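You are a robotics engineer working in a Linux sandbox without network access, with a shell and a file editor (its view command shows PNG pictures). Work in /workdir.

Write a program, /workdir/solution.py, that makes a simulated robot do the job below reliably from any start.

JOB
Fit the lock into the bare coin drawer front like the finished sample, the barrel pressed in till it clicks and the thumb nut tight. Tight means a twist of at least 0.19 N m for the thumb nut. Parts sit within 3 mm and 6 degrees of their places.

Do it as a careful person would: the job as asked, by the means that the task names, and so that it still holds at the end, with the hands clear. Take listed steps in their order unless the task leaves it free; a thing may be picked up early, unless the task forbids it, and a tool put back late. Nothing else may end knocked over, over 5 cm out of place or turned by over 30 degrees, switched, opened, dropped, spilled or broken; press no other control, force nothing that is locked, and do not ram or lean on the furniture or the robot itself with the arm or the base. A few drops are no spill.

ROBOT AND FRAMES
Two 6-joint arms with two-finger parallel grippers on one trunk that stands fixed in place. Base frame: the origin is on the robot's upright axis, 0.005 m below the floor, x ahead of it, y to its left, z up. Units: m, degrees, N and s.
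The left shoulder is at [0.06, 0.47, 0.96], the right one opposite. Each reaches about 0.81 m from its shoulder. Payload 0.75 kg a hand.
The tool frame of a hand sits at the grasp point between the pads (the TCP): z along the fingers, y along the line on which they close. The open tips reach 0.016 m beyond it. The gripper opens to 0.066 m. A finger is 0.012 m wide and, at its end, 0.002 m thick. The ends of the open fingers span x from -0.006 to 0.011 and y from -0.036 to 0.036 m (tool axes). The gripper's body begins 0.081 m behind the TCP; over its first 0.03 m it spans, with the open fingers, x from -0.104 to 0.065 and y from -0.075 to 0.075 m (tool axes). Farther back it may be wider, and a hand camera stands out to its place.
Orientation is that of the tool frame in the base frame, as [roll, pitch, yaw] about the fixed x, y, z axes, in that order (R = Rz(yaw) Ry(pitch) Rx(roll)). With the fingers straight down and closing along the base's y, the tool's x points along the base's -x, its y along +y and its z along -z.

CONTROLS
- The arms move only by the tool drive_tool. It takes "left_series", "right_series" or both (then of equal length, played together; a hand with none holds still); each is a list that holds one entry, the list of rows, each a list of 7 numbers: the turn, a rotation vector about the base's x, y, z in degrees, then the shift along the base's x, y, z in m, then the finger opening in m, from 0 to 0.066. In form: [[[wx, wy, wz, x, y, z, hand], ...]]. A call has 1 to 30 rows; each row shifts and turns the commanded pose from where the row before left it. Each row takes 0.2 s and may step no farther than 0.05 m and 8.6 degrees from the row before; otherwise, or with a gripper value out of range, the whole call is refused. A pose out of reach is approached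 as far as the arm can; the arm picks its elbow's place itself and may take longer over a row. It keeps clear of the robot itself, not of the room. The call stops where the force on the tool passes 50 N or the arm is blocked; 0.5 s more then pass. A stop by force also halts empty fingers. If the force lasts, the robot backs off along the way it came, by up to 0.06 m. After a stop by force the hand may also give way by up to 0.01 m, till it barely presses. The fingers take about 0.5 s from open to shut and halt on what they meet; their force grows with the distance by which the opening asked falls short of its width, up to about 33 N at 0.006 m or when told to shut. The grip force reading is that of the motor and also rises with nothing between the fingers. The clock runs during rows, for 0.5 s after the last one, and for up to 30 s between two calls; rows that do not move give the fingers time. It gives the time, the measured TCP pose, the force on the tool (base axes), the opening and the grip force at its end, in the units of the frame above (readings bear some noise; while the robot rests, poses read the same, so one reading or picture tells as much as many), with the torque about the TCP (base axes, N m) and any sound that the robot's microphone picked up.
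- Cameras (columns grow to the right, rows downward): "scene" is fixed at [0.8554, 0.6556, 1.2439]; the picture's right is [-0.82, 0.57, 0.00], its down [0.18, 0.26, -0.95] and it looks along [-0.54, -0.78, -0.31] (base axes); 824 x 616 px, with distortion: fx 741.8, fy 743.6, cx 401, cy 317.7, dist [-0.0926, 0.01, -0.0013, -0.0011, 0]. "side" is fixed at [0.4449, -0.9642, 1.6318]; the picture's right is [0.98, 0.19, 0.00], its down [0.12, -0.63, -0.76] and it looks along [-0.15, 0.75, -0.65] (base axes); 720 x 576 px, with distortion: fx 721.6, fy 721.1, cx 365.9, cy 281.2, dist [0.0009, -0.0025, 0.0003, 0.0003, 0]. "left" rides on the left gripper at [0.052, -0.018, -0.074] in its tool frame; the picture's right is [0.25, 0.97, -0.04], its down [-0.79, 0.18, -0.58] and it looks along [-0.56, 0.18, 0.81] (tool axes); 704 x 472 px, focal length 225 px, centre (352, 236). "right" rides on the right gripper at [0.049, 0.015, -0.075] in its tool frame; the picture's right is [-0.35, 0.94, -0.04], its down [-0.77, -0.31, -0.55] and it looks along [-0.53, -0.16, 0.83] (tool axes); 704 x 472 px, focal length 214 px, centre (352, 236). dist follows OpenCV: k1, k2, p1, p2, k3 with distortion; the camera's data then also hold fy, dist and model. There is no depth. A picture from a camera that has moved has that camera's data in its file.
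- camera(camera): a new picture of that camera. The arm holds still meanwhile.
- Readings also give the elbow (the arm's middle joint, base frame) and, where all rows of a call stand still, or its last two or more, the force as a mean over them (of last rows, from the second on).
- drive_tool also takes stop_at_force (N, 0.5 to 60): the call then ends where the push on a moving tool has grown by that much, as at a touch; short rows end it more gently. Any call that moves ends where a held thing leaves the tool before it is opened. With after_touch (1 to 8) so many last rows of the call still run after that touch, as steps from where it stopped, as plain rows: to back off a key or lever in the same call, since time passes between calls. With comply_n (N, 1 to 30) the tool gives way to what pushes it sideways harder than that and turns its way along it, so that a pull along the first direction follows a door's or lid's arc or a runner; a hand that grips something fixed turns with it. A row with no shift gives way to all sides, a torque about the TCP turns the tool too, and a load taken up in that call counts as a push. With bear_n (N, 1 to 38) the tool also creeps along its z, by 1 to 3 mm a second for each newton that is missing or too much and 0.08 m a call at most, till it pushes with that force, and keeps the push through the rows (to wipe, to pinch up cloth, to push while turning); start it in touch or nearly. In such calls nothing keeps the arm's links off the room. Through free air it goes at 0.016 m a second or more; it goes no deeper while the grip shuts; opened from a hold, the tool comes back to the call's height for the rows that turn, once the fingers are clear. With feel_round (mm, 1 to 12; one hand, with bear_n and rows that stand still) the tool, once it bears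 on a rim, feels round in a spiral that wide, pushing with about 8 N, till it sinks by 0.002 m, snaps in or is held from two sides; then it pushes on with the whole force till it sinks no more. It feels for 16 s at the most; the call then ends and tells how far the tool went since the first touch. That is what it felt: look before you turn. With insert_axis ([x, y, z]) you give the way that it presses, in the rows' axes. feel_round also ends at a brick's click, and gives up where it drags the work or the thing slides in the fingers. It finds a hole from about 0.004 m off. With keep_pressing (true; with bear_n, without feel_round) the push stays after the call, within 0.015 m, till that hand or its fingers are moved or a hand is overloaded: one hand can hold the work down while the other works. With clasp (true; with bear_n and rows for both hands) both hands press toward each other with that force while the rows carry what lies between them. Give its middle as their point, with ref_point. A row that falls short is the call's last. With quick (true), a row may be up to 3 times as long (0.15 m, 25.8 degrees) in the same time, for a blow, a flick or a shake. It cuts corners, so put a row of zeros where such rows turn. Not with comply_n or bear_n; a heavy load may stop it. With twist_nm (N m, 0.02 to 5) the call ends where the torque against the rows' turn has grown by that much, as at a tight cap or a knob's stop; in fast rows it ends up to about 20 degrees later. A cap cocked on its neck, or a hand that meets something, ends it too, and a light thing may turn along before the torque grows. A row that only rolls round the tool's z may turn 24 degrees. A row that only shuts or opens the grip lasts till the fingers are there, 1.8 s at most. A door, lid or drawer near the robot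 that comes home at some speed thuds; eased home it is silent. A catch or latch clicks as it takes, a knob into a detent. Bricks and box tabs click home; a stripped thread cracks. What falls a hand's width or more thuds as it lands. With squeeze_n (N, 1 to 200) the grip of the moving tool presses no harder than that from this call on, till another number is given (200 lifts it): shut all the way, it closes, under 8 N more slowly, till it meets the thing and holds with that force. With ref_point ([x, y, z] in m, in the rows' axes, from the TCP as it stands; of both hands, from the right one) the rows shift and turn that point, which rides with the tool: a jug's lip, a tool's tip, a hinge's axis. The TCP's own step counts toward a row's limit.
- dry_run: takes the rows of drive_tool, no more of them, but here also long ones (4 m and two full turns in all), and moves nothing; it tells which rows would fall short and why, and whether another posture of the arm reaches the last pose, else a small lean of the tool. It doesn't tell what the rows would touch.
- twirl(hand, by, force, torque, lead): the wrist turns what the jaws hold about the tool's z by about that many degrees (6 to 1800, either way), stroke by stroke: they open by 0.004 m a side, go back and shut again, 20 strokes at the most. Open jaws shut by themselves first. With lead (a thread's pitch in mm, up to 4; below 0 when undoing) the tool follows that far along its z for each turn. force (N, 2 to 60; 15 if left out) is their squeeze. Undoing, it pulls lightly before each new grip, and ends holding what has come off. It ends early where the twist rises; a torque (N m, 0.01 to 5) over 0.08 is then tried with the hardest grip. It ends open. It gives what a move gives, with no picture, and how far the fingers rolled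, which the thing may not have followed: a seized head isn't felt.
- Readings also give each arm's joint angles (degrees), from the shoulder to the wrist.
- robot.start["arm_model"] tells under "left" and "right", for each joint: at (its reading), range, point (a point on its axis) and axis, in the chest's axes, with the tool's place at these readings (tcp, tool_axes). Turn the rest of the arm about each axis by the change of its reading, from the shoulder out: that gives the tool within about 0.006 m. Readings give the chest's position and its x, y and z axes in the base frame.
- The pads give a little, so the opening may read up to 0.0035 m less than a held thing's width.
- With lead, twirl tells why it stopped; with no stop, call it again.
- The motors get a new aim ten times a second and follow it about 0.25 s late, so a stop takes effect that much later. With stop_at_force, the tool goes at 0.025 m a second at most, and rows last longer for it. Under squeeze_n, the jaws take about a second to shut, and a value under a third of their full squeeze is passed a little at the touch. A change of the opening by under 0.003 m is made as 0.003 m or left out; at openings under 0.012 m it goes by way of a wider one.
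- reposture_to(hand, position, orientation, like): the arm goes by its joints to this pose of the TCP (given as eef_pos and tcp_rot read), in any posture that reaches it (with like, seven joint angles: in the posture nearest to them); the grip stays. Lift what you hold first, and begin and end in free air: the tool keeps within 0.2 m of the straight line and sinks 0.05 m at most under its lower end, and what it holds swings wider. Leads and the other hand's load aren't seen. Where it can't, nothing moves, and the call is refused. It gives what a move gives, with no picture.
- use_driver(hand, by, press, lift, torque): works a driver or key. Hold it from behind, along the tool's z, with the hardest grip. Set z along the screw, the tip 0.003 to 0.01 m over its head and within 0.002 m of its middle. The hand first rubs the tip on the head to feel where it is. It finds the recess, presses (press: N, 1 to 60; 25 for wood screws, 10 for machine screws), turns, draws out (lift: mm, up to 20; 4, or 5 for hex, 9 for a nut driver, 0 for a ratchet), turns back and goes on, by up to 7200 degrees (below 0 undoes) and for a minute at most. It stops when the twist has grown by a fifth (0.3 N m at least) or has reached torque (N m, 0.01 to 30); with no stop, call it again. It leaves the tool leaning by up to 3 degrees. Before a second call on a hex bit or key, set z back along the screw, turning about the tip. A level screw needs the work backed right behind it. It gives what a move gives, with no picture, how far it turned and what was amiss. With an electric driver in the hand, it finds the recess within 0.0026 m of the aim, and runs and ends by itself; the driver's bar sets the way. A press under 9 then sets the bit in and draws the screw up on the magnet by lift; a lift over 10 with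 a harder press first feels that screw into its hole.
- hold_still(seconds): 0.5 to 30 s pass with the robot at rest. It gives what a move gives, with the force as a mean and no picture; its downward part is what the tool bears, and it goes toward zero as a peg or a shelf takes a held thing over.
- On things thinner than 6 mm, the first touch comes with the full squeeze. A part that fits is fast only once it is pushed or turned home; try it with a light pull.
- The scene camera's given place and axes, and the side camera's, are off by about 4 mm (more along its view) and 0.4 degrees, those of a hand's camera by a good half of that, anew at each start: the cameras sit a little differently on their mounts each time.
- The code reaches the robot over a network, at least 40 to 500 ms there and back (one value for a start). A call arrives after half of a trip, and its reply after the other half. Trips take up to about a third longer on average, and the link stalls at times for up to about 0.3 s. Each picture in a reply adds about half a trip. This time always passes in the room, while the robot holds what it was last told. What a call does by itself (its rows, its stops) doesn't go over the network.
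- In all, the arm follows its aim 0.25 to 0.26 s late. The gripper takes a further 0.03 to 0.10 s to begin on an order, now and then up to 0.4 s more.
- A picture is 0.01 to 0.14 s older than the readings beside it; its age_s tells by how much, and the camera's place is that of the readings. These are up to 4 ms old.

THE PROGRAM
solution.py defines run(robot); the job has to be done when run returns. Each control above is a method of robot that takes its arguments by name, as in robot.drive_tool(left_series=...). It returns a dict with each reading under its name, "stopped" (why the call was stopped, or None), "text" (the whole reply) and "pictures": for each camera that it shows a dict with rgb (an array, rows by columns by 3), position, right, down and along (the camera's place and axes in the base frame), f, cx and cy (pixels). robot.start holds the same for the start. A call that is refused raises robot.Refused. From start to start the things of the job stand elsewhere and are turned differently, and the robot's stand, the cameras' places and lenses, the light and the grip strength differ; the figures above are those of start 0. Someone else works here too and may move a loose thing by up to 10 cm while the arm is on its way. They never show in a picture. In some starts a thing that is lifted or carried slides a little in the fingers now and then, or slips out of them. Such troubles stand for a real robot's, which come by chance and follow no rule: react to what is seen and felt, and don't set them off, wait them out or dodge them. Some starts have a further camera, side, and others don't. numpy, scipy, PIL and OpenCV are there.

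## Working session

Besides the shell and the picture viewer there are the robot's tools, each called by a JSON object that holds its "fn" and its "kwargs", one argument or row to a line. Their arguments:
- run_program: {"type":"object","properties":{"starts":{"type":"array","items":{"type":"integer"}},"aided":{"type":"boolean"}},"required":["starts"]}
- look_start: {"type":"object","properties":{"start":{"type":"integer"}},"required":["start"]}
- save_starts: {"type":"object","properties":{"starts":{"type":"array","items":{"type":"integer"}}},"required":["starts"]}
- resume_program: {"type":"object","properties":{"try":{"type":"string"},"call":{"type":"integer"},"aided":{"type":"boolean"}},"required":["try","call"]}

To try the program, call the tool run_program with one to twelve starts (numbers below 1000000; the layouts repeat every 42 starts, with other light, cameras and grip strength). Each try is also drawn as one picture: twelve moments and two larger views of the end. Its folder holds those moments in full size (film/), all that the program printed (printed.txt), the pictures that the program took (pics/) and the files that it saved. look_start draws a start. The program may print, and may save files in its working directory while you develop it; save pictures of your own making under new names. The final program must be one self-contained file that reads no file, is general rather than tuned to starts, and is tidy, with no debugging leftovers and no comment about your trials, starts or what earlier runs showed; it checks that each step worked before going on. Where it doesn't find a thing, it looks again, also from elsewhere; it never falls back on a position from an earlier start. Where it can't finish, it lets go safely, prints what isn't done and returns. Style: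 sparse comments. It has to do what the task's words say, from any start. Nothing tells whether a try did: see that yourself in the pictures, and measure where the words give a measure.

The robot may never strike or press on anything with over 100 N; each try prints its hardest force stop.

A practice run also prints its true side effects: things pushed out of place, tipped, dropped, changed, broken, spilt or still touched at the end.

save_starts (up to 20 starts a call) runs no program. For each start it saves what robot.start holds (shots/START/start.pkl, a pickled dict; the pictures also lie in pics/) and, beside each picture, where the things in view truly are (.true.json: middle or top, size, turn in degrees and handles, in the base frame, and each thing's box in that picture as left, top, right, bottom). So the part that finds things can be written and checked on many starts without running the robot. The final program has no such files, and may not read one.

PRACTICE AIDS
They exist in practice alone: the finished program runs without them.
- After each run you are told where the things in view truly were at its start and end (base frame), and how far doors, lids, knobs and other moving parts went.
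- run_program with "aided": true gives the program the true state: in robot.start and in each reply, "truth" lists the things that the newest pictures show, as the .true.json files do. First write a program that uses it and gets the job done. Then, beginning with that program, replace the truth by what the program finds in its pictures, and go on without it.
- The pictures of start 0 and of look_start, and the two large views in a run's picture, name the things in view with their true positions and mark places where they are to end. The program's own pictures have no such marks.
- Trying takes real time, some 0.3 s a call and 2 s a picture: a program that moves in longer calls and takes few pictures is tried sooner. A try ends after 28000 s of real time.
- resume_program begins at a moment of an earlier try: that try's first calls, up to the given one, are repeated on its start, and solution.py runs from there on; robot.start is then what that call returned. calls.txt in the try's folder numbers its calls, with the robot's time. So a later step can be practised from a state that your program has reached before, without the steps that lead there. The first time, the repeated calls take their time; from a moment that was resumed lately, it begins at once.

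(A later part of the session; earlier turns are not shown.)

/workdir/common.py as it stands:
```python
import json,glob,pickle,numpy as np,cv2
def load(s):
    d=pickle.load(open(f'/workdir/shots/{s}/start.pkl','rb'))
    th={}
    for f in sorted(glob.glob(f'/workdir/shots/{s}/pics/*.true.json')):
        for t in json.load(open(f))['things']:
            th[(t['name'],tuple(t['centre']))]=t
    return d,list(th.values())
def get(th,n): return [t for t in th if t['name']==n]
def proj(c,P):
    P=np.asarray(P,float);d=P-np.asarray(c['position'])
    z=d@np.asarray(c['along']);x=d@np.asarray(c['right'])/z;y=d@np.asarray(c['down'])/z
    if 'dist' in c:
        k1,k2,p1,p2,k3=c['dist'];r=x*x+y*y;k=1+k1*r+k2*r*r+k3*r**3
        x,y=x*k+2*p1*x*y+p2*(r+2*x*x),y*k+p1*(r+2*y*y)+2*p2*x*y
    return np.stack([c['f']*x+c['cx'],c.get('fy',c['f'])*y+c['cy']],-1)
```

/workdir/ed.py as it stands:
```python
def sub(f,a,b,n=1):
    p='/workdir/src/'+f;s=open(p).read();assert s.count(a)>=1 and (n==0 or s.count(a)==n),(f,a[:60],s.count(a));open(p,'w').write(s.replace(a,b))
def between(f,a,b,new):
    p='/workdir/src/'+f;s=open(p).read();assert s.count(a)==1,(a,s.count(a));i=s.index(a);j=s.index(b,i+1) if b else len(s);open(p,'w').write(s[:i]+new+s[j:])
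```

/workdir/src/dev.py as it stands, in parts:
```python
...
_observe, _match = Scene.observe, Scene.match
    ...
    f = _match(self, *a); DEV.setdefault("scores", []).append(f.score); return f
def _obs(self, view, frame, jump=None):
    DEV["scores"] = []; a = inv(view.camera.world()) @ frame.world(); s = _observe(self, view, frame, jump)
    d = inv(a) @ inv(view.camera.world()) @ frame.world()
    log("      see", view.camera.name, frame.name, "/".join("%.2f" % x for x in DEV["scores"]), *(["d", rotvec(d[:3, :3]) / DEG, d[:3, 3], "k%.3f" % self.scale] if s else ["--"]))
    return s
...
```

```bash
cd /workdir && sed -n 1,320p src/e_job.py
```

```text
# ---------------------------------------------------------------- the job

PAD = np.array([1.5, 0.0, 10.0])
TILTS = np.array([-36, -30, -24, -18, -12, -6, 0, 7, 14, 20]) * DEG  # below 0 lowers the camera
HANDOVER = 4.0  # planning cost of putting a part down and taking it again
SLID = sigmas(0, 6, 6, 0)
ROCKED = sigmas(3, 3, 1.5, 2)
GRIPPED = np.diag([0.5 * DEG, 0.6 * DEG, 0.5 * DEG, 1, 0.4, 0.7])
SLIPPED = np.diag([0.5 * DEG, 6 * DEG, 0.5 * DEG, 2, 0.3, 3])


class GiveUp(Exception):
    pass


def hand_pose(point, yaw, tilt=0.0):
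    R = rot(UP * yaw) @ np.diag([-1.0, 1, -1]) @ rot((0, tilt, 0))
    return pose(R, point - R @ PAD)


def tip_depth(tilt):
    """How far the fingertips' lowest corner lies under the middle of the pads."""
    return (TIP[2] - PAD[2]) * np.cos(tilt) + max(-6 * np.sin(tilt), 3 * np.sin(tilt))


def about_pads(held, sigma):
    return adjoint(inv(held) @ flat(*PAD)) @ sigma


def hand_points(opening):
    """Points on the fingers, the gripper's body and its camera, in the tool frame."""
    finger = [(x, side * (opening / 2 + y), TIP[2] - up) for up in (0, 8, 18, 30, 42)
              for x in (-5 - 0.3 * up, 2, 9 + 0.2 * up) for y in (0.1 * up, 3 + 0.44 * up)
              for side in (1, -1)]
    body = [(x, y, -81) for x in (-104, 65) for y in range(-75, 76, 15)]
    camera = [(x, y, z) for x, z in ((72, -60), (88, -85)) for y in range(-40, 41, 16)]
    return np.array(finger + body + camera)


class Job:
    def __init__(self, robot):
        self.robot = robot
        self.scene = scene = Scene()
        self.arms = [Arm(robot, side, scene) for side in ("left", "right")]
        pictures = robot.start["pictures"]
        self.cameras = [scene.put(Frame(name), None, camera_pose(pictures[name]), sigmas(0.4, 0.4, 4, 7))
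                        for name in ("side", "scene") if name in pictures]
        self.table = scene.put(Frame("table"), None, flat(z=860), sigmas(0, 0, 0, 10))
        self.tray = Frame("tray")
        self.front = Part("front", front_shape(), "grey", (126, 94, PLATE_TOP), 2)
        self.barrel = Part("barrel", barrel_shape(), "brass", (20.2, 20.2, SHOULDER), 4)
        self.bars = [Part("bar", bar_shape(), "grey", (78, 12, BAR_TOP), 1) for _ in range(2)]
        self.cam = Part("cam", cam_shape(), "dark", (74, 21.9, CAM_TOP), 2)
        self.nut = Part("nut", nut_shape(), "red", (26, 26, NUT_TOP), 16)
        self.sample = Part("sample", sample_shape(), "red", (26, 26, 57), 16)
        self.parts = [self.barrel, *self.bars, self.cam, self.nut]
        self.fitted, self.tight = [], False
        self.tray_outline = None
        self.bare = np.zeros((0, 2))  # corners of the table's area that the front has stood on

    # ------------------------------------------------------------ looking

    def view(self, camera):
        return View(self.robot.camera(camera=camera.name)["pictures"][camera.name], camera)

    def look(self, arm, *parts):
        """Take a hand picture and tell for each part whether it is about where it was expected."""
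        self.latest = view = self.view(arm.camera)
        if np.trace(self.scene.cov[arm.camera.slot, arm.camera.slot]) > 0.4:
            self.scene.observe(view, arm.tool)
        seen = []
        for part in parts:
            if part.parent is arm.tool:
                seen.append(self.scene.observe(view, part, about_pads(part.local, SLIPPED), not part.seen_in_hand))
                part.seen_in_hand |= seen[-1]
            else:
                seen.append(self.scene.observe(view, part, SLID if part.parent is self.table else ROCKED))
        return seen

    def in_tray(self, points):
        """How far the points lie inside the tray's outline."""
        if self.tray_outline is None:
            return np.full(np.shape(points)[:-1], -999.0)
        planes = walls(self.tray_outline)
        return -(np.asarray(points)[..., :2] @ planes[:, :2].T + planes[:, 3]).max(-1)

    def find_tray(self, views):
        """The tray is the green rectangle with something red and something brass in it."""
        x, y = np.meshgrid(np.arange(150, 800, 2.0), np.arange(-750, 750, 2.0))
        best = 0
        for view in views:
            back = inv(view.camera.world()) @ self.table.world()

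            def top_view(colour, z):
                points = apply(back, np.dstack([x, y, np.full_like(x, z)]))
                return view.colour(colour, points) * view.shows(points.reshape(-1, 3)).reshape(x.shape)
            contents = top_view("red", 14), top_view("brass", 14)
            foot, rim = top_view("green", 2), top_view("green", TRAY_RIM)
            masks = (a & b for level in (0.15, 0.3, 0.6) for a in patches(foot > level) for b in patches(rim > level))
            for mask in masks:
                if mask.sum() < 5000:
                    continue
                box = cv2.minAreaRect(np.c_[x[mask > 0], y[mask > 0]].astype(np.float32))
                width, length = sorted(box[1])
                score = (sum(min((c * mask).sum() / 50, 1) for c in contents)
                         + 3 * (4 * mask.sum() / width / length - 1) - abs(length / width - 1.42)
                         - abs(length - 245) / 80 - norm(box[0] - self.ahead()[:2]) / 700)
                if score > best:
                    best = score
                    self.tray_outline = apply(flat(*box[0], yaw=box[2] * DEG),
                                              np.c_[rect(*box[1]), np.zeros(4)])[:, :2]
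        return best > 0

    def candidates(self, view, part, centre, radius):
        """The likeliest poses of a part that stands on the table or in the tray."""
        back = inv(view.camera.world()) @ self.table.world()
        others = self.scene.occluders(view, part)
        step = 4 if part is self.front else 3
        turn = min(0.3, 3.2 * step / part.size[0])
        yaws = np.linspace(0, 2 * np.pi / part.symmetry, max(int(2 * np.pi / part.symmetry / turn), 1), False)
        found = []
        for tile in grid(centre, radius + 12 * step, 25 * step):
            spots = grid(tile, 12 * step, step)
            spots = spots[norm(spots[:, :2] - centre[:2], axis=1) < radius]
            inside = self.in_tray(spots)
            if part is self.front:
                spots = spots[inside < -25]
            elif part is self.sample:
                eye = inv(back)[:3, 3]
                behind = eye + (spots - eye) * (eye[2] - NUT_TOP) / (eye[2] - part.size[2])
                spots = spots[(inside < -50) & (self.in_tray(behind) < 0)]
            else:
                spots[:, 2] = (inside > 0) * (RAIL_TOP if part is self.cam else TRAY_FLOOR)
                spots = spots[view.shows(apply(back, spots + part.size[2] * UP), others)]
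            spots = spots[view.shows(apply(back, spots))]
            if len(spots):
                core = part.skin * (part.size[1] / part.size[0], 1, 1)
                spots = spots[view.colour(part.colour, apply(back, spots[:, None] + core)).mean(1) > 0.3]
            for yaw in yaws if len(spots) else ():
                T = back @ flat(*spots.mean(0), yaw) @ np.diag([self.scene.scale] * 3 + [1])
                scores = view.scan(part, T, (spots - spots.mean(0)) @ back[:3, :3].T)
                found.append((scores.max(), flat(*spots[scores.argmax()], yaw)))
        kept = []
        for _, T in sorted(found, key=lambda item: -item[0]):
            near = [K for K in kept if norm(K[:2, 3] - T[:2, 3]) < 8]
            if len(kept) < 6 and all(part.symmetry == 1 and K[:3, 0] @ T[:3, 0] < 0 for K in near):
                kept.append(T)
        return kept

    def find(self, views, part, centre, radius, needed=0.38):
        """Search the pictures for a part; if it is found, the filter takes it up anew."""
        scene = self.scene
        sigma = sigmas(0.05, 4, 4, {self.front: 0.01, self.cam: 4}.get(part, 0.5))
        was, cov = (part.parent, part.local), scene.cov.copy()
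        best = needed, None, None
        for view in views:
            for T in self.candidates(view, part, centre, radius):
                scene.put(part, self.table, T, sigma)
                scene.tie(view, part)
                score = scene.match(view, part).score
                if score > needed:
                    score += sum(max(scene.match(v, part).score - 0.25, 0) for v in views if v is not view)
                if score > best[0]:
                    best = score, view, T
        if best[1] is not None:
            scene.put(part, self.table, best[2], sigma)
            scene.tie(best[1], part)
            if any([scene.observe(view, part) for view in sorted(views, key=lambda v: v is not best[1])]):
                return True
        part.parent, part.local = was
        scene.cov = np.pad(cov, (0, len(scene.cov) - len(cov)))
        return False

    def overlook(self, point, height=130):
        """Hold a hand's camera over a point."""
        arm = min(self.arms, key=lambda a: norm(point[:2] - a.shoulder[:2]))
        out = point[:2] - arm.shoulder[:2]
        above = np.r_[point[:2], self.table.local[2, 3] + height]
        poses = np.array([hand_pose(above, np.arctan2(out[1], out[0]), tilt) for tilt in TILTS[TILTS <= 0]])
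        self.travel(arm, poses[np.minimum(arm.effort(flat(z=-60) @ poses), 1000).argmin()])
        return arm

    def search(self, part, arm=None):
        """Look for a part that is not where it was: close by, from the fixed cameras, then all round."""
        if part.parent:
            centre = part.world()[:3, 3]
        elif part is self.front or self.tray_outline is None:
            centre = self.ahead()
        else:
            centre = np.r_[self.tray_outline.mean(0), 0]
        if arm and self.find([self.latest], part, centre, 130):
            return
        if arm:
            self.travel(arm, flat(z=self.table.local[2, 3] + 160 - arm.tip()[2]) @ arm.tool.world())
            if self.find([self.view(arm.camera)], part, centre, 150):
                return
        if self.find([self.view(camera) for camera in self.cameras], part, centre, 150, 0.42):
            return
        for shift in ((0, 0), (70, 0), (-70, 0), (0, 130), (0, -130), (90, 130), (90, -130)):
            point = centre + (*shift, 0)
            if self.find([self.view(self.overlook(point).camera)], part, point, 150, 0.35):
                return
        raise GiveUp(f"the {part.name} was not found")

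    def ahead(self):
        return np.mean([arm.shoulder for arm in self.arms], axis=0) + (400, 0, 0)

    def survey(self):
        pictures = self.robot.start["pictures"]
        for arm in self.arms:
            self.scene.observe(View(pictures[arm.name], arm.camera), arm.tool)
        views = [View(pictures[camera.name], camera) for camera in self.cameras]
        self.find_tray(views)
        self.find(views, self.sample, self.ahead(), 480, SEEN)
        if not self.find(views, self.front, self.ahead(), 300, SEEN):
            self.search(self.front)
        self.visit(self.front)
        self.look(self.overlook(self.front.world()[:3, 3], 65), self.front)
        if not self.find_tray(views):
            for y in (-200, -400, 0, 200):
                if self.find_tray([self.view(self.overlook(self.ahead() + (0, y, 0), 220).camera)]):
                    break
            else:
                raise GiveUp("the parts tray was not found")
        middle = np.r_[self.tray_outline.mean(0), 0]
        for shift in ((20, 0), (0, 70), (0, -70), (70, 0)):
            missing = [part for part in (self.nut, self.barrel, self.cam, *self.bars) if not part.parent]
            if missing:
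                self.look(self.overlook(middle + (*shift, 0)))
                for part in missing:
                    self.find([self.latest], part, middle, 130)

    def visit(self, part):
        """Look at a part from close above, wherever it has got to."""
        for _ in range(4):
            arm = self.overlook(part.world()[:3, 3])
            if self.look(arm, part)[0]:
                return arm
            self.search(part, arm)
        raise GiveUp(f"the {part.name} could not be made out")

    # ------------------------------------------------------------ planning

    def seats(self, part):
        """The poses that the part may end in."""
        if part in self.bars:
            places = [turn @ flat(0.2 - PIN_X, GUIDE_Y, PLATE_TOP) for turn in self.front.turns]
            places = [T for T in places
                      if all(T[1, 3] * bar.local[1, 3] < 0 for bar in self.bars if bar in self.fitted)]
        elif part is self.barrel:
            places = [flat(z=HOLE_FLOOR)]
        else:
            x, y = np.clip(apply(self.barrel.local, SHOULDER * UP)[:2] / 2, -0.5, 0.5)
            places = [flat(x, y, HOLE_FLOOR + SHOULDER, np.pi / 2) if part is self.cam
                      else flat(x, y, THREAD_START)]
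        return np.array([self.front.world() @ pose(T[:3, :3], T[:3, 3] * self.scene.scale) @ turn
                         for T in places for turn in part.turns])

    def grasps(self, part):
        """Tool poses in the part's frame, and a cost for each."""
        height = {self.barrel: 9, self.cam: -0.5}.get(part, 1)
        sides = max(part.symmetry, 2)
        options = [(slide, i * 2 * np.pi / sides, tilt) for i in range(sides) for tilt in TILTS
                   for slide in ((0, -10, 7) if part in self.bars else (0,))]
        return (np.array([hand_pose((slide, 0, height + tip_depth(tilt)), yaw, tilt) for slide, yaw, tilt in options]),
                np.array([abs(option[0]) / 10 for option in options]))

    def crowding(self, points, but, room=6):
        """A cost for sets of points that come near other things or the tray's rim."""
        gaps = [p.shape.gaps(apply(inv(self.scene.sized(p)), points))
                for p in (self.sample, self.front, *self.parts) if p.parent and p is not but]
        above = points[..., 2] - self.table.local[2, 3] - TRAY_RIM
        gaps.append(np.maximum(abs(self.in_tray(points) - 3) - 6, above).min(-1)[None])
        return 20 * (ramp(np.concatenate(gaps), room, -4) ** 2).sum(0)

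    def awkwardness(self, arm, poses, part, spare):
        points = hand_points(part.size[1] * self.scene.scale + spare)
        cost = arm.effort(poses)
        some = poses[cost < 1000]
        cost[cost < 1000] += self.crowding(points @ some[:, :3, :3].transpose(0, 2, 1) + some[:, None, :3, 3], part)
        return cost

    def spots(self, part):
        """Free poses in the tray and on the table between it and the front."""
        corners = np.r_[self.bare, self.tray_outline]
        bounds = ConvexHull(corners).equations
        points = grid(corners.mean(0), 300, 12)
        points = points[(points[:, :2] @ bounds[:, :2].T + bounds[:, 2]).max(1) < -15]
        points[:, 2] = self.table.local[2, 3] + TRAY_FLOOR * (self.in_tray(points) > 0)
        yaws = np.arange(0, 2 * np.pi / part.symmetry - 0.01, np.pi / 8)
        poses = (np.array([flat(*p) for p in points])[:, None] @ [flat(yaw=a) for a in yaws]).reshape(-1, 4, 4)
        foot = np.array([(x, y, 0) for x in np.linspace(-0.5, 0.5, 7) for y in (-0.5, 0.5)]) * part.size + 5 * UP
        return poses[self.crowding(foot @ poses[:, :3, :3].transpose(0, 2, 1) + poses[:, None, :3, 3], part, 9) == 0]

    def plan(self, part, doubt=0.0, holder=None):
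        """Choose the arm, the grasp and where to put the part: its seat, or a spot for a new grasp."""
        corners = apply(self.scene.sized(self.front), np.c_[rect(*self.front.size[:2]), np.zeros(4)])
        self.bare = np.r_[self.bare, corners[:, :2]]
        grasps, costs = self.grasps(part)
        seats = self.seats(part)
        costs = costs + doubt * self.scene.rng.random(len(costs))
        seated = {arm: costs + 2 * self.awkwardness(arm, seats[:, None] @ grasps, part, 2).min(0)
                  for arm in self.arms}
        floor = min(cost.min() for cost in seated.values())
        if holder:
            firsts = {holder: (inv(part.local)[None], np.zeros(1))}
            cost = 2 * self.awkwardness(holder, seats @ inv(part.local), part, 2)
            best = cost.min() - floor - 3, holder, None, None
        else:
            firsts = {arm: (grasps, self.awkwardness(arm, part.world() @ grasps, part, 12) + costs)
                      for arm in self.arms}
            total = np.array([firsts[arm][1] + seated[arm] - floor for arm in self.arms])
            a, g = np.unravel_index(total.argmin(), total.shape)
            best = total[a, g], self.arms[a], grasps[g], None
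        spots = self.spots(part) if best[0] > HANDOVER else []
        for arm, (held, picking) in firsts.items():
            some = np.argsort(picking)[:24]
            held, picking = held[some], picking[some] + HANDOVER
```

```bash
cd /workdir && sed -n 320,610p src/e_job.py; cat mk.sh sm.sh lg.sh td.sh
```

```text
            held, picking = held[some], picking[some] + HANDOVER
            if not len(spots) or picking[0] > best[0]:
                continue
            for other in self.arms:
                some = np.flatnonzero(seated[other] < floor + 30)
                if not len(some):
                    continue
                taken, seating = grasps[some], seated[other][some] - floor
                bound = ((arm.effort(spots[:, None] @ held) + picking).min(1)
                         + (other.effort(spots[:, None] @ taken) + seating).min(1))
                order = np.argsort(bound)
                for i in np.r_[order[:30], order[30:400:8]]:
                    if bound[i] > best[0] - 0.2:
                        break
                    giving = self.awkwardness(arm, spots[i] @ held, part, 8) + picking
                    cost = giving.min() + (self.awkwardness(other, spots[i] @ taken, part, 12) + seating).min()
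                    if cost < best[0]:
                        best = cost, arm, held[giving.argmin()], spots[i]
        if best[0] >= 900 or floor >= 1000:
            raise GiveUp(f"no arm can bring the {part.name} to its place")
        return best[1:]

    # ------------------------------------------------------------ handling

    def clear(self, arm):
        low = self.table.local[2, 3] + 68 - arm.tip()[2]
        return arm.rise(low + 6) if low > 0 else True

    def park(self, arm):
        if not arm.parked:
            self.clear(arm)
            x, y, _ = arm.shoulder
            arm.move(hand_pose((x + 230, y * 0.8, self.table.local[2, 3] + 200), -np.sign(y) * 0.5), step=45)
            arm.parked = True

    def travel(self, arm, goal, opening=None):
        for other in self.arms:
            if other is not arm:
                self.park(other)
        return self.clear(arm) and arm.move(goal, opening)

    def holds(self, arm, part):
        return arm.width > 0.7 * part.size[1] * self.scene.scale - 2

    def reach_for(self, arm, part, grasp, overshoot=3):
        """From close above, put the open fingers round a part and shut them."""
        base = [self.front] if part.parent is self.front else []
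        arm.guide(arm.tool, PAD, part.world() @ grasp, part.size[2] + 6, 1.5)
        if not all(self.look(arm, *base, part)):
            return False
        offset = arm.guide(arm.tool, PAD, part.world() @ grasp, 0, 1.0, 20, overshoot)
        if not -overshoot - 0.5 < offset[2] < min(4, 0.55 * part.size[2]) or norm(offset[:2]) > 3:
            return False
        arm.grip(0)
        return self.holds(arm, part) and arm.width < part.size[1] * self.scene.scale + 1

    def pick(self, arm, part, grasp):
        opening = part.size[1] * self.scene.scale + 12
        base = [self.front] if part.parent is self.front else []
        planned = part.world()
        self.travel(arm, flat(z=70) @ planned @ grasp, 60)
        if not self.look(arm, *base, part)[-1]:
            self.search(part, arm)
            return False
        if part in self.bars and not base:
            self.check_direction(part)
        if abs(part.world() - planned)[:2, :2].max() > 0.3 and part is not self.nut:
            return False
        arm.move(flat(z=40) @ part.world() @ grasp, opening)
        if not self.reach_for(arm, part, grasp):
            arm.grip(opening)
            arm.rise(40)
            return False
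        # The pads centre the part and square it to their faces.
        T = inv(arm.tool.world()) @ part.world()
        R = rot(np.cross(T[:3, :3] @ grasp[:3, 1], (0, 1, 0)))
        middle = apply(T, apply(grasp, PAD))
        T = flat(*middle * (1, 0, 1)) @ pose(R) @ flat(*-middle) @ T
        self.scene.put(part, arm.tool, T, about_pads(T, GRIPPED * (2 if part is self.nut else 1)))
        part.seen_in_hand = False
        self.clear(arm)
        return self.still_held(arm, part)

    def check_direction(self, bar):
        """A bar looks much the same either way round, so compare both."""
        score = self.scene.match(self.latest, bar, sigmas(0, 1, 2, 0)).score
        self.scene.turn_round(bar)
        if self.scene.match(self.latest, bar, sigmas(0, 1, 2, 0)).score < score + 0.01:
            self.scene.turn_round(bar)

    def still_held(self, arm, part):
        if self.holds(arm, part):
            return True
        self.scene.put(part, self.table, flat(*arm.tip()[:2]), SLID)
        arm.grip(66)
        self.look(arm)
        self.search(part, arm)
        return False

    def let_go(self, arm, part, parent, height):
        """Release a part that is expected to settle level at a height over its new parent."""
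        arm.relax()
        arm.grip(arm.width + 6)
        T = inv(parent.world()) @ part.world()
        self.scene.put(part, parent, flat(*T[:2, 3], height, heading(T)), sigmas(0.3, 1.5, 1, 0.3))
        arm.rise(30)

    def set_down(self, arm, part, spot):
        self.travel(arm, flat(z=60) @ spot @ inv(part.local))
        if not self.still_held(arm, part):
            return
        self.look(arm, part)
        arm.guide(part, np.zeros(3), spot, -8, 2.0, 16)
        self.let_go(arm, part, self.table, TRAY_FLOOR * (self.in_tray(spot[:3, 3]) > 0))
        arm.rise(35, 60)
        if not self.look(arm, part)[0]:
            self.search(part, arm)

    def insert(self, arm, part):
        """Bring a held part into its seat, let go and tell whether it sits right."""
        scene, origin = self.scene, np.zeros(3)
        seats = self.seats(part)
        choice = self.awkwardness(arm, seats @ inv(part.local), part, 2).argmin()

        def seat():
            return self.seats(part)[choice]

        def offset():
            scene.loosen(self.front, sigmas(0, 0.3, 0.5, 0))
            self.look(arm, self.front, part)
            return (part.world() - seat())[:3, 3]
        height = self.table.local[2, 3] + 68 - seat()[2, 3]
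        self.travel(arm, flat(z=height) @ seat() @ inv(part.local))
        if not self.still_held(arm, part):
            return False
        if not self.look(arm, self.front, part)[0]:
            self.search(self.front, arm)
            return False
        entry, deep = {self.barrel: (8, 6.5), self.cam: (10, 3.5), self.nut: (9, 3)}.get(part, (5, 3))
        for attempt in range(7):
            shift = flat(*scene.rng.normal(size=2) * 0.08 * attempt)
            for _ in range(2):
                arm.guide(part, origin, shift @ seat(), entry + 6, 0.6, 8)
                if norm(offset()[:2] - shift[:2, 3]) < 1.2:
                    break
            arm.guide(part, origin, shift @ seat(), entry + 5, 0.45, 5)
            arm.guide(part, origin, shift @ seat(), -3, 0.5, 14)
            if not self.still_held(arm, part):
                return False
            rest = offset()
            if part is self.barrel:
                if (rest[2] < deep or norm(rest[:2]) < 1.2 + 0.1 * attempt) and self.press_home(arm):
                    break
            elif rest[2] < deep:
                break
            arm.relax()
            arm.rise(entry + 12 - (part.world() - seat())[2, 3])
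        else:
            return False
        self.let_go(arm, part, self.front, (inv(self.front.world()) @ seat())[2, 3])
        arm.rise(15, 60)
        return self.sits_right(arm, part)

    def press_home(self, arm):
        arm.sounds.clear()
        start = arm.tip()
        for _ in range(20):
            stopped = arm.press(3)
            if any("snap" in sound or "click" in sound for sound in arm.sounds):
                return True
            if stopped or arm.load > 40 or norm((arm.tip() - start)[:2]) > 8:
                break
        return False

    def sits_right(self, arm, part):
        self.scene.loosen(self.front, sigmas(0, 1.5, 3, 0))
        if not all(self.look(arm, self.front, part)):
            return False
        errors = inv(self.seats(part)) @ part.world()
        error = min(errors, key=lambda T: norm(T - np.eye(4)))
        return norm(error[:2, 3]) < 2.2 and error[2, 3] < 2.5 and error[2, 2] > np.cos(4 * DEG)

    def fit(self, part):
        for attempt in range(10):
            arm = next((arm for arm in self.arms if part.parent is arm.tool), None)
            if arm:
                spot = self.plan(part, holder=arm)[2]
            else:
                arm, grasp, spot = self.plan(part, doubt=max(attempt - 2, 0))
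                if not self.pick(arm, part, grasp):
                    continue
            if spot is not None:
                self.set_down(arm, part, spot)
            elif self.insert(arm, part):
                self.fitted.append(part)
                return
        raise GiveUp(f"the {part.name} would not go into its place")

    # ------------------------------------------------------------ tightening

    def nut_grasp(self, yaw, tilt):
        return hand_pose(apply(self.nut.world(), (5 + tip_depth(tilt)) * UP), yaw, tilt) @ flat(PAD[0] * 0.7)

    def plan_stroke(self):
        """The arm, tilt, first yaw and sweep of the longest clockwise stroke within reach."""
        options = []
        for arm in self.arms:
            out = (self.nut.world()[:3, 3] - arm.shoulder)[:2]
            middle = np.arctan2(out[1], out[0])
            for tilt in TILTS[TILTS <= 0]:
                halves = np.arange(0, 156, 5) * DEG
                reach = norm(arm.wrist_vector(np.array([self.nut_grasp(middle + a, tilt) for a in halves])), axis=1)
                half = halves[reach < arm.REACH].max(initial=0)
                options.append((half * (1 + 0.9 * tilt) - reach[0] / 1e4, arm, tilt, middle + half, 2 * half))
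        return max(options, key=lambda option: option[0])[1:]

    def take_nut(self, arm, yaw, tilt):
        nut, scene = self.nut, self.scene
        opening = nut.size[1] * scene.scale + 12
        if norm((arm.tip() - nut.world()[:3, 3])[:2]) > 25:
            self.travel(arm, flat(z=60) @ self.nut_grasp(yaw, tilt), 60)
            if not self.look(arm, self.front)[0]:
                self.search(self.front, arm)
                return False
        arm.move(flat(z=22) @ self.nut_grasp(yaw, tilt), opening)
        overshoot = np.clip(nut.local[2, 3] - THREAD_END * scene.scale + 2, 2.5, 5)
        if self.reach_for(arm, nut, inv(nut.world()) @ self.nut_grasp(yaw, tilt), overshoot):
            return True
        arm.grip(opening)
        arm.rise(30)
        return False

    def stroke(self, arm, sweep, step=8 * DEG, rows=4, force=8, limit=0.12):
        """Turn the held nut clockwise while pressing on it; tells whether the torque reached the limit."""
        start = arm.tool.world()
        middle = apply(inv(start) @ self.nut.world(), 10 * UP) * (1, 0, 1)
        axis = apply(start, middle)

        def joints(angle, push):
            T = arm.as_read(flat(*axis, -angle) @ flat(*-axis) @ start)
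            q = arm.inverse(T)
            return q + push * arm.give(q, apply(T, middle))
        arm.bear(force)
        push = force
        lag = arm.inverse(arm.aim, arm.joints) - joints(0, push)
        angles = np.arange(step, sweep + step / 2, step)
        for i in range(0, len(angles), rows):
            stopped = arm.drive([arm.forward(joints(a, push) + lag)[0] for a in angles[i:i + rows]])
            if stopped or arm.torque > limit:
                return not stopped
            push += np.clip(0.5 * (force - arm.load), -3, 3)
        return False

    def tighten(self):
        for _ in range(40):
            arm, tilt, yaw, sweep = self.plan_stroke()
            if not self.take_nut(arm, yaw, tilt):
                self.visit(self.front)
                continue
            near = self.nut.local[2, 3] < (THREAD_END + 1.8) * self.scene.scale
            seated = self.stroke(arm, sweep, rows=1 if near else 4)
            if seated:
                self.look(arm, self.front, self.nut)
                self.stroke(arm, 16 * DEG, 2 * DEG, 1, 15, 0.3)
            self.nut.local = self.nut.local @ flat(z=-0.13 * sweep * (0.5 if seated else 1))
            self.scene.loosen(self.nut, sigmas(0.3, 0, 0.3, 0.6))
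            self.scene.loosen(self.front, sigmas(0, 3, 2, 0))
            arm.relax()
            arm.grip(arm.width + 13)
            arm.rise(18)
            if seated:
                arm.rise(15, 60)
                self.look(arm, self.front, *self.parts)
                return


def run(robot):
    job = Job(robot)
    try:
        job.survey()
        for part in job.parts:
            job.fit(part)
        job.tighten()
    except GiveUp as reason:
        print("Not finished:", reason)
#!/bin/bash
cd /workdir; (echo 'import os; os.environ["OPENBLAS_NUM_THREADS"]="1"'; cat src/[a-z]_*.py src/dev.py "$@") > solution.py; cp solution.py lib.py; python -m py_compile solution.py
#!/bin/bash
# sm.sh RUN/START [from to] : summary lines
awk -v a=${2:-0} -v b=${3:-99999} '{n=substr($1,2)+0; if(n>=a&&n<=b)print}' runs/*${1/\//_start}/log.txt | grep -E "<<|!!" | grep -vE "<< (plan|fit|search|stroke)|<< find .* True|4.0 degrees" | sed 's/  */ /g; s/\[ /[/g; s/ cpu.*//; s/ t[0-9]* \[.*!!/ !!/; s/ hand out of reach, approached as far as the arm can//; s/<< //' | cut -c1-${W:-130} | head -${N:-45}
#!/bin/bash
# lg.sh RUN/START from to [grep -v pattern]
awk -v a=$2 -v b=$3 '{n=substr($1,2)+0; if(n>=a&&n<=b)print}' runs/*${1/\//_start}/log.txt | grep -vE "(left|right) fingers [0-9]|${4:-zzzz}" | sed 's/  */ /g; s/<module>\///; s/\[ /[/g; s/, / /g' | cut -c1-${W:-190}
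#!/bin/bash
# touchdowns
grep -E "rel |insert/relax|let_go/relax" runs/*${1/\//_start}/log.txt | grep -B1 "/relax" | grep " rel " | grep -v "<<" | sed 's/  */ /g; s/\[ /[/; s/ rel//' | tr '\n' ' '
```

```bash
cd /workdir && python - <<'E'
from ed import *
sub('src/dev.py','def _obs(self, view, frame, jump=None):','def _obs(self, view, frame, *more, **kw):')
sub('src/dev.py','s = _observe(self, view, frame, jump)','s = _observe(self, view, frame, *more, **kw)')
E
./mk.sh; cat fake.py | head -70; cat t16.py; timeout 300 python fake.py 14 | tail -5
```

```text
"""offline smoke test: ideal arms, no vision. fake.py starts..."""
import os;os.environ['OPENBLAS_NUM_THREADS']='1'
import glob,sys,time,traceback
exec(compile(''.join(open(f).read() for f in sorted(glob.glob('/workdir/src/[a-z]_*.py'))),'src','exec'))
from common import load,get
from ks import scale
class Fake:
    class Refused(Exception): pass
    def __init__(s,n):
        s.start,s.th=load(n);s.n=0;s.turn=0;s.ev=[];s.held={}
    def bind(s,job):
        s.job=job;s.cmd={a.name:a.reading.copy() for a in job.arms};s.q={a.name:a.joints for a in job.arms}
    def camera(s,camera): return {'pictures':{camera:None}}
    def drive_tool(s,**kw):
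        s.n+=1;assert s.n<3000;j=s.job;h='left' if 'left_series' in kw else 'right';a=j.arms[h=='right'];k=j.scene.scale;text=''
        rows=kw[h+'_series'][0];assert 0<len(rows)<=30
        for r in rows:
            assert norm(r[:3])<=8.6 and norm(r[3:6])<=.05 and 0<=r[6]<=.066
            T=s.cmd[h]=pose(rot(np.radians(r[:3]))@s.cmd[h][:3,:3],s.cmd[h][:3,3]+np.array(r[3:6])*1000);q=s.q[h]=a.inverse(T,s.q[h])
            if abs(q[5])>175*DEG or q[4]>126*DEG or norm(a.forward(q)[0]-T)>2: s.ev.append('LIMIT%d@'%(5 if abs(q[5])>175*DEG else 4 if q[4]>126*DEG else 2)+traceback.extract_stack()[-4].name)
            if s.held.get(h) is j.nut and j.nut in j.fitted: s.turn-=r[2]
        w=r[6]*1000;p=min([p for p in j.parts if p.parent],key=lambda p:norm(apply(p.world(),p.size[2]*UP/2)-apply(T,TIP)),default=j.front)
        if j.nut in j.fitted: p=j.nut
        s.held[h]=p if w<5 and (norm(p.world()[:3,3]-apply(T,TIP))<25 or s.held.get(h)) else None
        for p in j.parts:
            if p.parent is a.tool and w<5: s.held[h]=p
        p=s.held[h];pen=j.table.local[2,3]-apply(T,TIP)[2]
        if p:
            w=p.size[1]*k-1.3;o=(T@p.local)[:3,3]
            if p.parent is a.tool: pen=(j.seats(p)[0][2,3] if (abs(apply(inv(j.front.world()),o)[:2])<(50,40)).all() else j.table.local[2,3])-o[2]
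            else: pen=a.reading[2,3]-T[2,3]
        pen=max(pen,0);T=a.reading if pen>0 and a.load>0 and not(p is j.nut and p in j.fitted and abs(r[2])>1) else flat(z=pen)@T;q=a.inverse(T,q)
        if pen>30: text='heard: snap'
        return {h+'_eef_pos':T[:3,3]/1000,h+'_tcp_rot':Rotation.from_matrix(T[:3,:3]).as_euler('xyz',degrees=True),h+'_width':w/1000,h+'_contact_force':[0,0,.65*pen],h+'_moment':[0,0,np.clip((s.turn-2200)*.01,0,.4)*(p is j.nut)],h+'_joint angles':np.insert(q,2,0)/DEG,'stopped':None,'text':text}
View.__init__=lambda s,p,c:setattr(s,'camera',c)
Scene.observe=lambda *a,**k:True
Scene.match=lambda *a,**k:Fit(0.5)
def find(s,views,p,*a,**k):
    if p.parent: return True
    t=get(s.robot.th,dict(front='bare coin drawer front',barrel='lock barrel',bar='locking bar',cam='lock cam',nut='thumb nut',sample='lock sample')[p.name])[p is s.bars[1]]
    s.scene.put(p,s.table,flat(*np.array(t['centre'][:2])*1000,t['foot_top_z'][0]*1000-s.table.local[2,3],(t['yaw']+90*(p is s.cam))*DEG),SLID);return True
def find_tray(s,views):
    t=get(s.robot.th,'green parts tray')[0];s.tray_outline=apply(flat(*np.array(t['centre'][:2])*1000,0,t['yaw']*DEG),np.c_[rect(*np.array(t['size'][:2])*1000),np.zeros(4)])[:,:2];return True
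Job.find,Job.find_tray=find,find_tray
def wrap(n):
    f=getattr(Job,n)
    def g(s,arm,*a,**k):
        r=f(s,arm,*a,**k);t='%.0f'%(np.arccos(-arm.reading[2,2]*.999999)/DEG)
        s.robot.ev.append(arm.name[0].upper()+n[0]+(t if t!='0' else '') if n!='stroke' else '~');return r
    setattr(Job,n,g)
for n in('pick','set_down','insert','stroke'): wrap(n)
for n in map(int,sys.argv[1:]):
    r=Fake(n)
    if not r.th: continue
    init=Job.__init__
    def i2(s,robot): init(s,robot);s.scene.scale=np.mean(scale(n));s.table.local[2,3]=get(r.th,'green parts tray')[0]['foot_top_z'][0]*1000;r.bind(s)
    Job.__init__=i2;t=time.process_time();run(r);Job.__init__=init
    import itertools
    print(n,r.n,'%.0fs'%(time.process_time()-t),*[k+('x%d'%c if c>1 else '') for k,c in ((k,len(list(g))) for k,g in itertools.groupby(r.ev))])
from lib import *
from common import load,get
class R:
    Refused=Exception
for s in map(int,sys.argv[2:]):
    d,th=load(s)
    if not th: continue
    if sys.argv[1]=='scene': d['pictures'].pop('side')
    r=R();r.start=d;job=Job(r);views=[View(d['pictures'][c.name],c) for c in job.cameras]
    f=get(th,'lock sample')[0];job.find_tray(views);sc=DEV['scores']=[];t=time.process_time()
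    ok=job.find(views,job.sample,job.ahead(),480,SEEN)
    print(s,ok and (job.sample.world()[:2,3]-np.array(f['centre'][:2])*1000).round().astype(int),(np.sort(sc)[::-1][:3]*100).astype(int),end='; ')
print(time.process_time()-t)
14 374 3s Rp Ri Rp Ri Rp Ri Rp Ri Rp Ri ~x9Traceback (most recent call last):
  File "<stdin>", line 2, in <module>
  File "/workdir/ed.py", line 2, in sub
    p='/workdir/src/'+f;s=open(p).read();assert s.count(a)>=1 and (n==0 or s.count(a)==n),(f,a[:60],s.count(a));open(p,'w').write(s.replace(a,b))
                          ~~~~^^^
FileNotFoundError: [Errno 2] No such file or directory: '/workdir/src/src/dev.py'
```

```bash
cd /workdir && cat ed.py && python - <<'E'
from ed import *
sub('dev.py','def _obs(self, view, frame, jump=None):','def _obs(self, view, frame, *more, **kw):')
sub('dev.py','s = _observe(self, view, frame, jump)','s = _observe(self, view, frame, *more, **kw)')
E
./mk.sh; grep -n "_obs" solution.py; timeout 300 python t16.py both 14
```

```text
def sub(f,a,b,n=1):
    p='/workdir/src/'+f;s=open(p).read();assert s.count(a)>=1 and (n==0 or s.count(a)==n),(f,a[:60],s.count(a));open(p,'w').write(s.replace(a,b))
def between(f,a,b,new):
    p='/workdir/src/'+f;s=open(p).read();assert s.count(a)==1,(a,s.count(a));i=s.index(a);j=s.index(b,i+1) if b else len(s);open(p,'w').write(s[:i]+new+s[j:])
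1473:_observe, _match = Scene.observe, Scene.match
1476:def _obs(self, view, frame, *more, **kw):
1477:    DEV["scores"] = []; a = inv(view.camera.world()) @ frame.world(); s = _observe(self, view, frame, *more, **kw)
1481:Scene.observe, Scene.match = _obs, _mat
14 [10 -7] [53 51 50]; 0.870696466
```

{"fn": "run_program", "kwargs": {
  "starts": [14,7,5],
  "aided": true
}}

```text
start 14: the program ran to its end; ended at 554 s after 450 calls; force stops 0; side effects: none; picture: runs/020_start14/film.png
truly, at the start (base frame, m): bare coin drawer front middle [0.426, -0.097, 0.868], turned -94.0 degrees; locking bar middle [0.361, -0.23, 0.874], turned 99.0 degrees; locking bar middle [0.409, -0.221, 0.874], turned 89.0 degrees; lock cam middle [0.384, -0.362, 0.875], turned -60.0 degrees; lock barrel middle [0.417, -0.303, 0.883], turned -20.0 degrees; thumb nut middle [0.338, -0.312, 0.871], turned -113.0 degrees; green parts tray middle [0.391, -0.292, 0.867], turned -95.0 degrees; lock sample middle [0.426, 0.202, 0.887], turned -117.0 degrees; laundry token middle [0.579, -0.246, 0.866], turned 95.0 degrees; laundry token middle [0.588, -0.216, 0.866], turned -119.0 degrees; laundry token middle [0.576, -0.188, 0.866], turned 101.0 degrees; laundry token middle [0.62, -0.253, 0.866], turned -50.0 degrees; dollar coin middle [0.588, -0.147, 0.866], turned 116.0 degrees; quarter coin middle [0.609, -0.181, 0.866], turned 131.0 degrees; dollar coin middle [0.63, -0.204, 0.866], turned -87.0 degrees; coin tray middle [0.621, -0.182, 0.868], turned 85.0 degrees
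truly, at the end (base frame, m): bare coin drawer front middle [0.423, -0.1, 0.868], turned -94.0 degrees; locking bar middle [0.4, -0.07, 0.882], turned 86.0 degrees; locking bar middle [0.446, -0.131, 0.882], turned -94.0 degrees; lock cam middle [0.423, -0.1, 0.885], turned -95.0 degrees; lock barrel middle [0.423, -0.1, 0.883], turned -7.0 degrees; thumb nut middle [0.423, -0.1, 0.895], turned -6.0 degrees; dollar coin middle [0.588, -0.147, 0.866], turned 116.0 degrees; laundry token middle [0.599, -0.112, 0.866], turned 173.0 degrees; laundry token middle [0.576, -0.188, 0.866], turned 101.0 degrees; green parts tray middle [0.391, -0.291, 0.867], turned -95.0 degrees; laundry token middle [0.588, -0.216, 0.866], turned -119.0 degrees; quarter coin middle [0.609, -0.181, 0.866], turned 131.0 degrees; quarter coin middle [0.622, -0.149, 0.866], turned 8.0 degrees; quarter coin middle [0.631, -0.116, 0.866], turned 93.0 degrees; room key card middle [0.583, 0.034, 0.861], turned -72.0 degrees; coin tray middle [0.621, -0.182, 0.868], turned 85.0 degrees

start 7: the program ran to its end; ended at 718 s after 550 calls; force stops 0; side effects: none; picture: runs/020_start7/film.png
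truly, at the start (base frame, m): bare coin drawer front middle [0.472, -0.014, 0.862], turned -70.0 degrees; locking bar middle [0.4, -0.163, 0.868], turned 139.0 degrees; locking bar middle [0.453, -0.183, 0.868], turned -81.0 degrees; lock cam middle [0.408, -0.307, 0.869], turned -108.0 degrees; lock barrel middle [0.424, -0.259, 0.877], turned -99.0 degrees; thumb nut middle [0.392, -0.232, 0.864], turned 110.0 degrees; lock sample middle [0.422, 0.186, 0.881], turned -70.0 degrees; green parts tray middle [0.414, -0.228, 0.861], turned -96.0 degrees; room key card middle [0.596, 0.057, 0.854], turned -42.0 degrees; laundry token middle [0.622, -0.064, 0.858], turned 177.0 degrees; dollar coin middle [0.614, -0.098, 0.858], turned 120.0 degrees; room key card middle [0.608, 0.174, 0.854], turned -145.0 degrees; laundry token middle [0.607, -0.138, 0.858], turned 105.0 degrees; quarter coin middle [0.652, -0.066, 0.858], turned 98.0 degrees; quarter coin middle [0.646, -0.097, 0.858], turned 13.0 degrees; quarter coin middle [0.636, -0.129, 0.858], turned 135.0 degrees
truly, at the end (base frame, m): bare coin drawer front middle [0.419, -0.054, 0.862], turned -84.0 degrees; locking bar middle [0.39, -0.025, 0.876], turned 96.0 degrees; locking bar middle [0.45, -0.082, 0.876], turned -84.0 degrees; lock cam middle [0.42, -0.053, 0.88], turned -85.0 degrees; lock barrel middle [0.42, -0.053, 0.878], turned -85.0 degrees; thumb nut middle [0.42, -0.051, 0.89], turned -72.0 degrees; green parts tray middle [0.407, -0.248, 0.861], turned -93.0 degrees; dollar coin middle [0.614, -0.098, 0.858], turned 120.0 degrees; laundry token middle [0.622, -0.064, 0.858], turned 177.0 degrees; laundry token middle [0.607, -0.138, 0.858], turned 105.0 degrees; room key card middle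 [0.596, 0.057, 0.854], turned -42.0 degrees; laundry token middle [0.62, -0.164, 0.858], turned -114.0 degrees; quarter coin middle [0.636, -0.129, 0.858], turned 135.0 degrees; quarter coin middle [0.646, -0.097, 0.858], turned 13.0 degrees; lock sample middle [0.422, 0.186, 0.881], turned -70.0 degrees; quarter coin middle [0.652, -0.066, 0.858], turned 98.0 degrees

start 5: the program crashed; ended at 1283 s after 1200 calls; force stops 8, the hardest at 53 N; side effects: cl front is still touched; cl barrel is still touched; picture: runs/020_start5/film.png
truly, at the start (base frame, m): bare coin drawer front middle [0.489, 0.116, 0.859], turned -92.0 degrees; locking bar middle [0.472, -0.132, 0.865], turned -21.0 degrees; locking bar middle [0.524, -0.095, 0.865], turned 103.0 degrees; lock cam middle [0.515, -0.262, 0.866], turned -116.0 degrees; lock barrel middle [0.533, -0.198, 0.875], turned 32.0 degrees; thumb nut middle [0.475, -0.181, 0.862], turned -61.0 degrees; lock sample middle [0.481, 0.285, 0.879], turned -96.0 degrees; green parts tray middle [0.498, -0.175, 0.858], turned -83.0 degrees
truly, at the end (base frame, m): bare coin drawer front middle [0.482, 0.115, 0.859], turned -87.0 degrees; locking bar middle [0.472, -0.132, 0.865], turned -21.0 degrees; locking bar middle [0.524, -0.095, 0.865], turned 103.0 degrees; lock cam middle [0.515, -0.262, 0.866], turned -116.0 degrees; lock barrel middle [0.472, 0.114, 0.872], turned 96.0 degrees; thumb nut middle [0.475, -0.181, 0.862], turned -61.0 degrees; room key card middle [0.646, 0.127, 0.851], turned 73.0 degrees; lock sample middle [0.481, 0.285, 0.879], turned -96.0 degrees; laundry token middle [0.688, -0.002, 0.856], turned -178.0 degrees; dollar coin middle [0.683, -0.036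, 0.856], turned 125.0 degrees; quarter coin middle [0.716, -0.002, 0.856], turned 103.0 degrees; room key card middle [0.725, 0.238, 0.851], turned -86.0 degrees; laundry token middle [0.679, -0.075, 0.856], turned 110.0 degrees; quarter coin middle [0.713, -0.033, 0.856], turned 18.0 degrees; lint brush middle [0.762, 0.133, 0.867], turned 105.0 degrees; quarter coin middle [0.706, -0.065, 0.856], turned 140.0 degrees
watchdog
```

```bash
cd /workdir; ./sm.sh 020/14; ./td.sh 020/14; echo; ./sm.sh 020/7; ./td.sh 020/7; echo;  ./sm.sh 020/5
```

```text
#10 survey
#19 pick right barrel False [412.0 -301.0 862.7] 69
#21 pick right barrel False [440.8 -252.6 862.3] 65
#41 pick right barrel True [441.9 -252.9 923.2] 66
#71 press_home/press !! None ['heard: snap']
#76 insert right barrel True [420.6 -95.1 860.4] 86 rel [0.5 -0.2 4.5 0.0 -0.0 -0.5]
#93 pick right bar True [354.4 -229.0 930.8] 99
#118 insert right bar True [399.9 -64.8 866.0] 86 rel [31.0 26.4 11.9 0.0 0.0 -0.2]
#134 pick right bar True [403.3 -220.6 929.0] 88
#165 insert right bar True [446.7 -124.2 865.8] -95 rel [-30.5 -27.5 11.9 -0.0 -0.0 179.6]
#180 pick right cam True [377.3 -362.1 932.7] 31
#209 insert right cam True [424.5 -95.6 876.6] -4 rel [0.5 -0.5 23.7 -0.0 0.0 -90.0]
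#225 pick right nut True [331.9 -314.1 934.0] 0
#247 insert right nut True [424.4 -95.4 887.6] 41 rel [-0.0 -0.0 35.6 0.0 0.0 -44.9]
#450 tighten
#63 barrel [-0.0 -0.7 9.9 -0.3 0.1 0.0] #112 bar [30.6 26.6 12.9 -0.6 0.1 -0.0] #160 bar [-31.3 -27.5 12.5 0.3 0.2 179.9] #204 cam [0.5 -0.8 23.3 -0.1 -0.2 -89.9] #242 nut [-0.3 -0.0 35.0 -0.1 -0.2 -44.9] 
#8 survey
#24 pick right barrel True [461.3 -258.7 918.4] -17
#53 press_home/press !! None ['heard: snap']
#58 insert right barrel True [466.2 -15.4 860.9] 18 rel [0.4 0.9 5.5 1.4 0.7 -91.8]
#76 pick right bar True [397.0 -164.6 926.5] 138
#87 set_down right bar [392.1 -35.6 854.7] 112
#106 pick left bar True [388.6 -35.3 935.7] 112
#135 insert left bar True [430.1 4.7 867.6] 110 rel [31.4 26.8 12.0 -0.1 -0.0 0.2]
#151 pick right bar True [449.1 -184.2 924.3] -81
#181 insert right bar True [500.6 -34.1 866.6] -70 rel [-30.6 -27.8 12.0 0.0 -0.1 -179.9]
#197 pick right cam True [404.6 -308.4 933.6] 162
#220 insert right cam True [465.7 -14.9 878.4] -161 rel [-0.0 -0.4 23.7 0.0 -0.2 89.4]
#234 pick right nut True [387.6 -233.1 929.2] -0
#290 insert right nut True [465.8 -14.2 889.5] -3 rel [0.1 0.5 35.3 0.1 -0.1 -112.6]
#550 tighten
#47 barrel [0.1 -0.8 9.8 0.2 -0.3 -90.0] #130 bar [30.9 26.9 11.1 -0.1 0.4 0.1] #176 bar [-31.0 -27.6 12.2 0.2 0.0 179.8] #215 cam [0.1 -0.7 24.2 -0.2 0.0 89.8] #257 nut [0.8 0.2 42.8 0.2 -0.1 -112.1] #283 nut [-0.1 -1.1 33.7 0.2 -0.0 -112.5] 
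#10 survey
#24 rise/move !! stopped in row 7 (right hand): the held thing left the tool; the commanded pose is now the measured one ['stopped
#26 pick right barrel False [528.5 -210.5 852.3] 28
#41 pick right barrel True [526.9 -212.2 906.3] 27
#51 set_down right barrel [428.6 24.6 848.9] 45
#79 find barrel False [414.9 33.6 848.6] 0
#81 find barrel False [414.9 33.6 848.6] 0
#83 pick left barrel False [402.0 53.3 848.6] 30
#98 pick left barrel False [403.1 52.6 849.1] 31
#120 pick left barrel True [402.1 52.4 914.7] 31
#273 press_home/press !! stopped in row 2 (left hand): the force on the tool passed its limit at 50 N (the readings are from after
#342 press_home/press !! stopped in row 2 (left hand): the force on the tool passed its limit at 50 N (the readings are from after
#386 press_home/press !! stopped in row 2 (left hand): the force on the tool passed its limit at 50 N (the readings are from after
#388 insert left barrel False [479.9 114.7 872.4] 91
#430 press_home/press !! stopped in row 2 (left hand): the force on the tool passed its limit at 51 N (the readings are from after
#478 press_home/press !! stopped in row 2 (left hand): the force on the tool passed its limit at 50 N (the readings are from after
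#527 press_home/press !! stopped in row 2 (left hand): the force on the tool passed its limit at 50 N (the readings are from after
#568 press_home/press !! stopped in row 2 (left hand): the force on the tool passed its limit at 51 N (the readings are from after
#704 insert left barrel False [479.3 116.6 866.7] 91
#848 press_home/press !! stopped in row 2 (left hand): the force on the tool passed its limit at 53 N (the readings are from after
#970 insert left barrel False [481.4 113.1 868.3] 93
```

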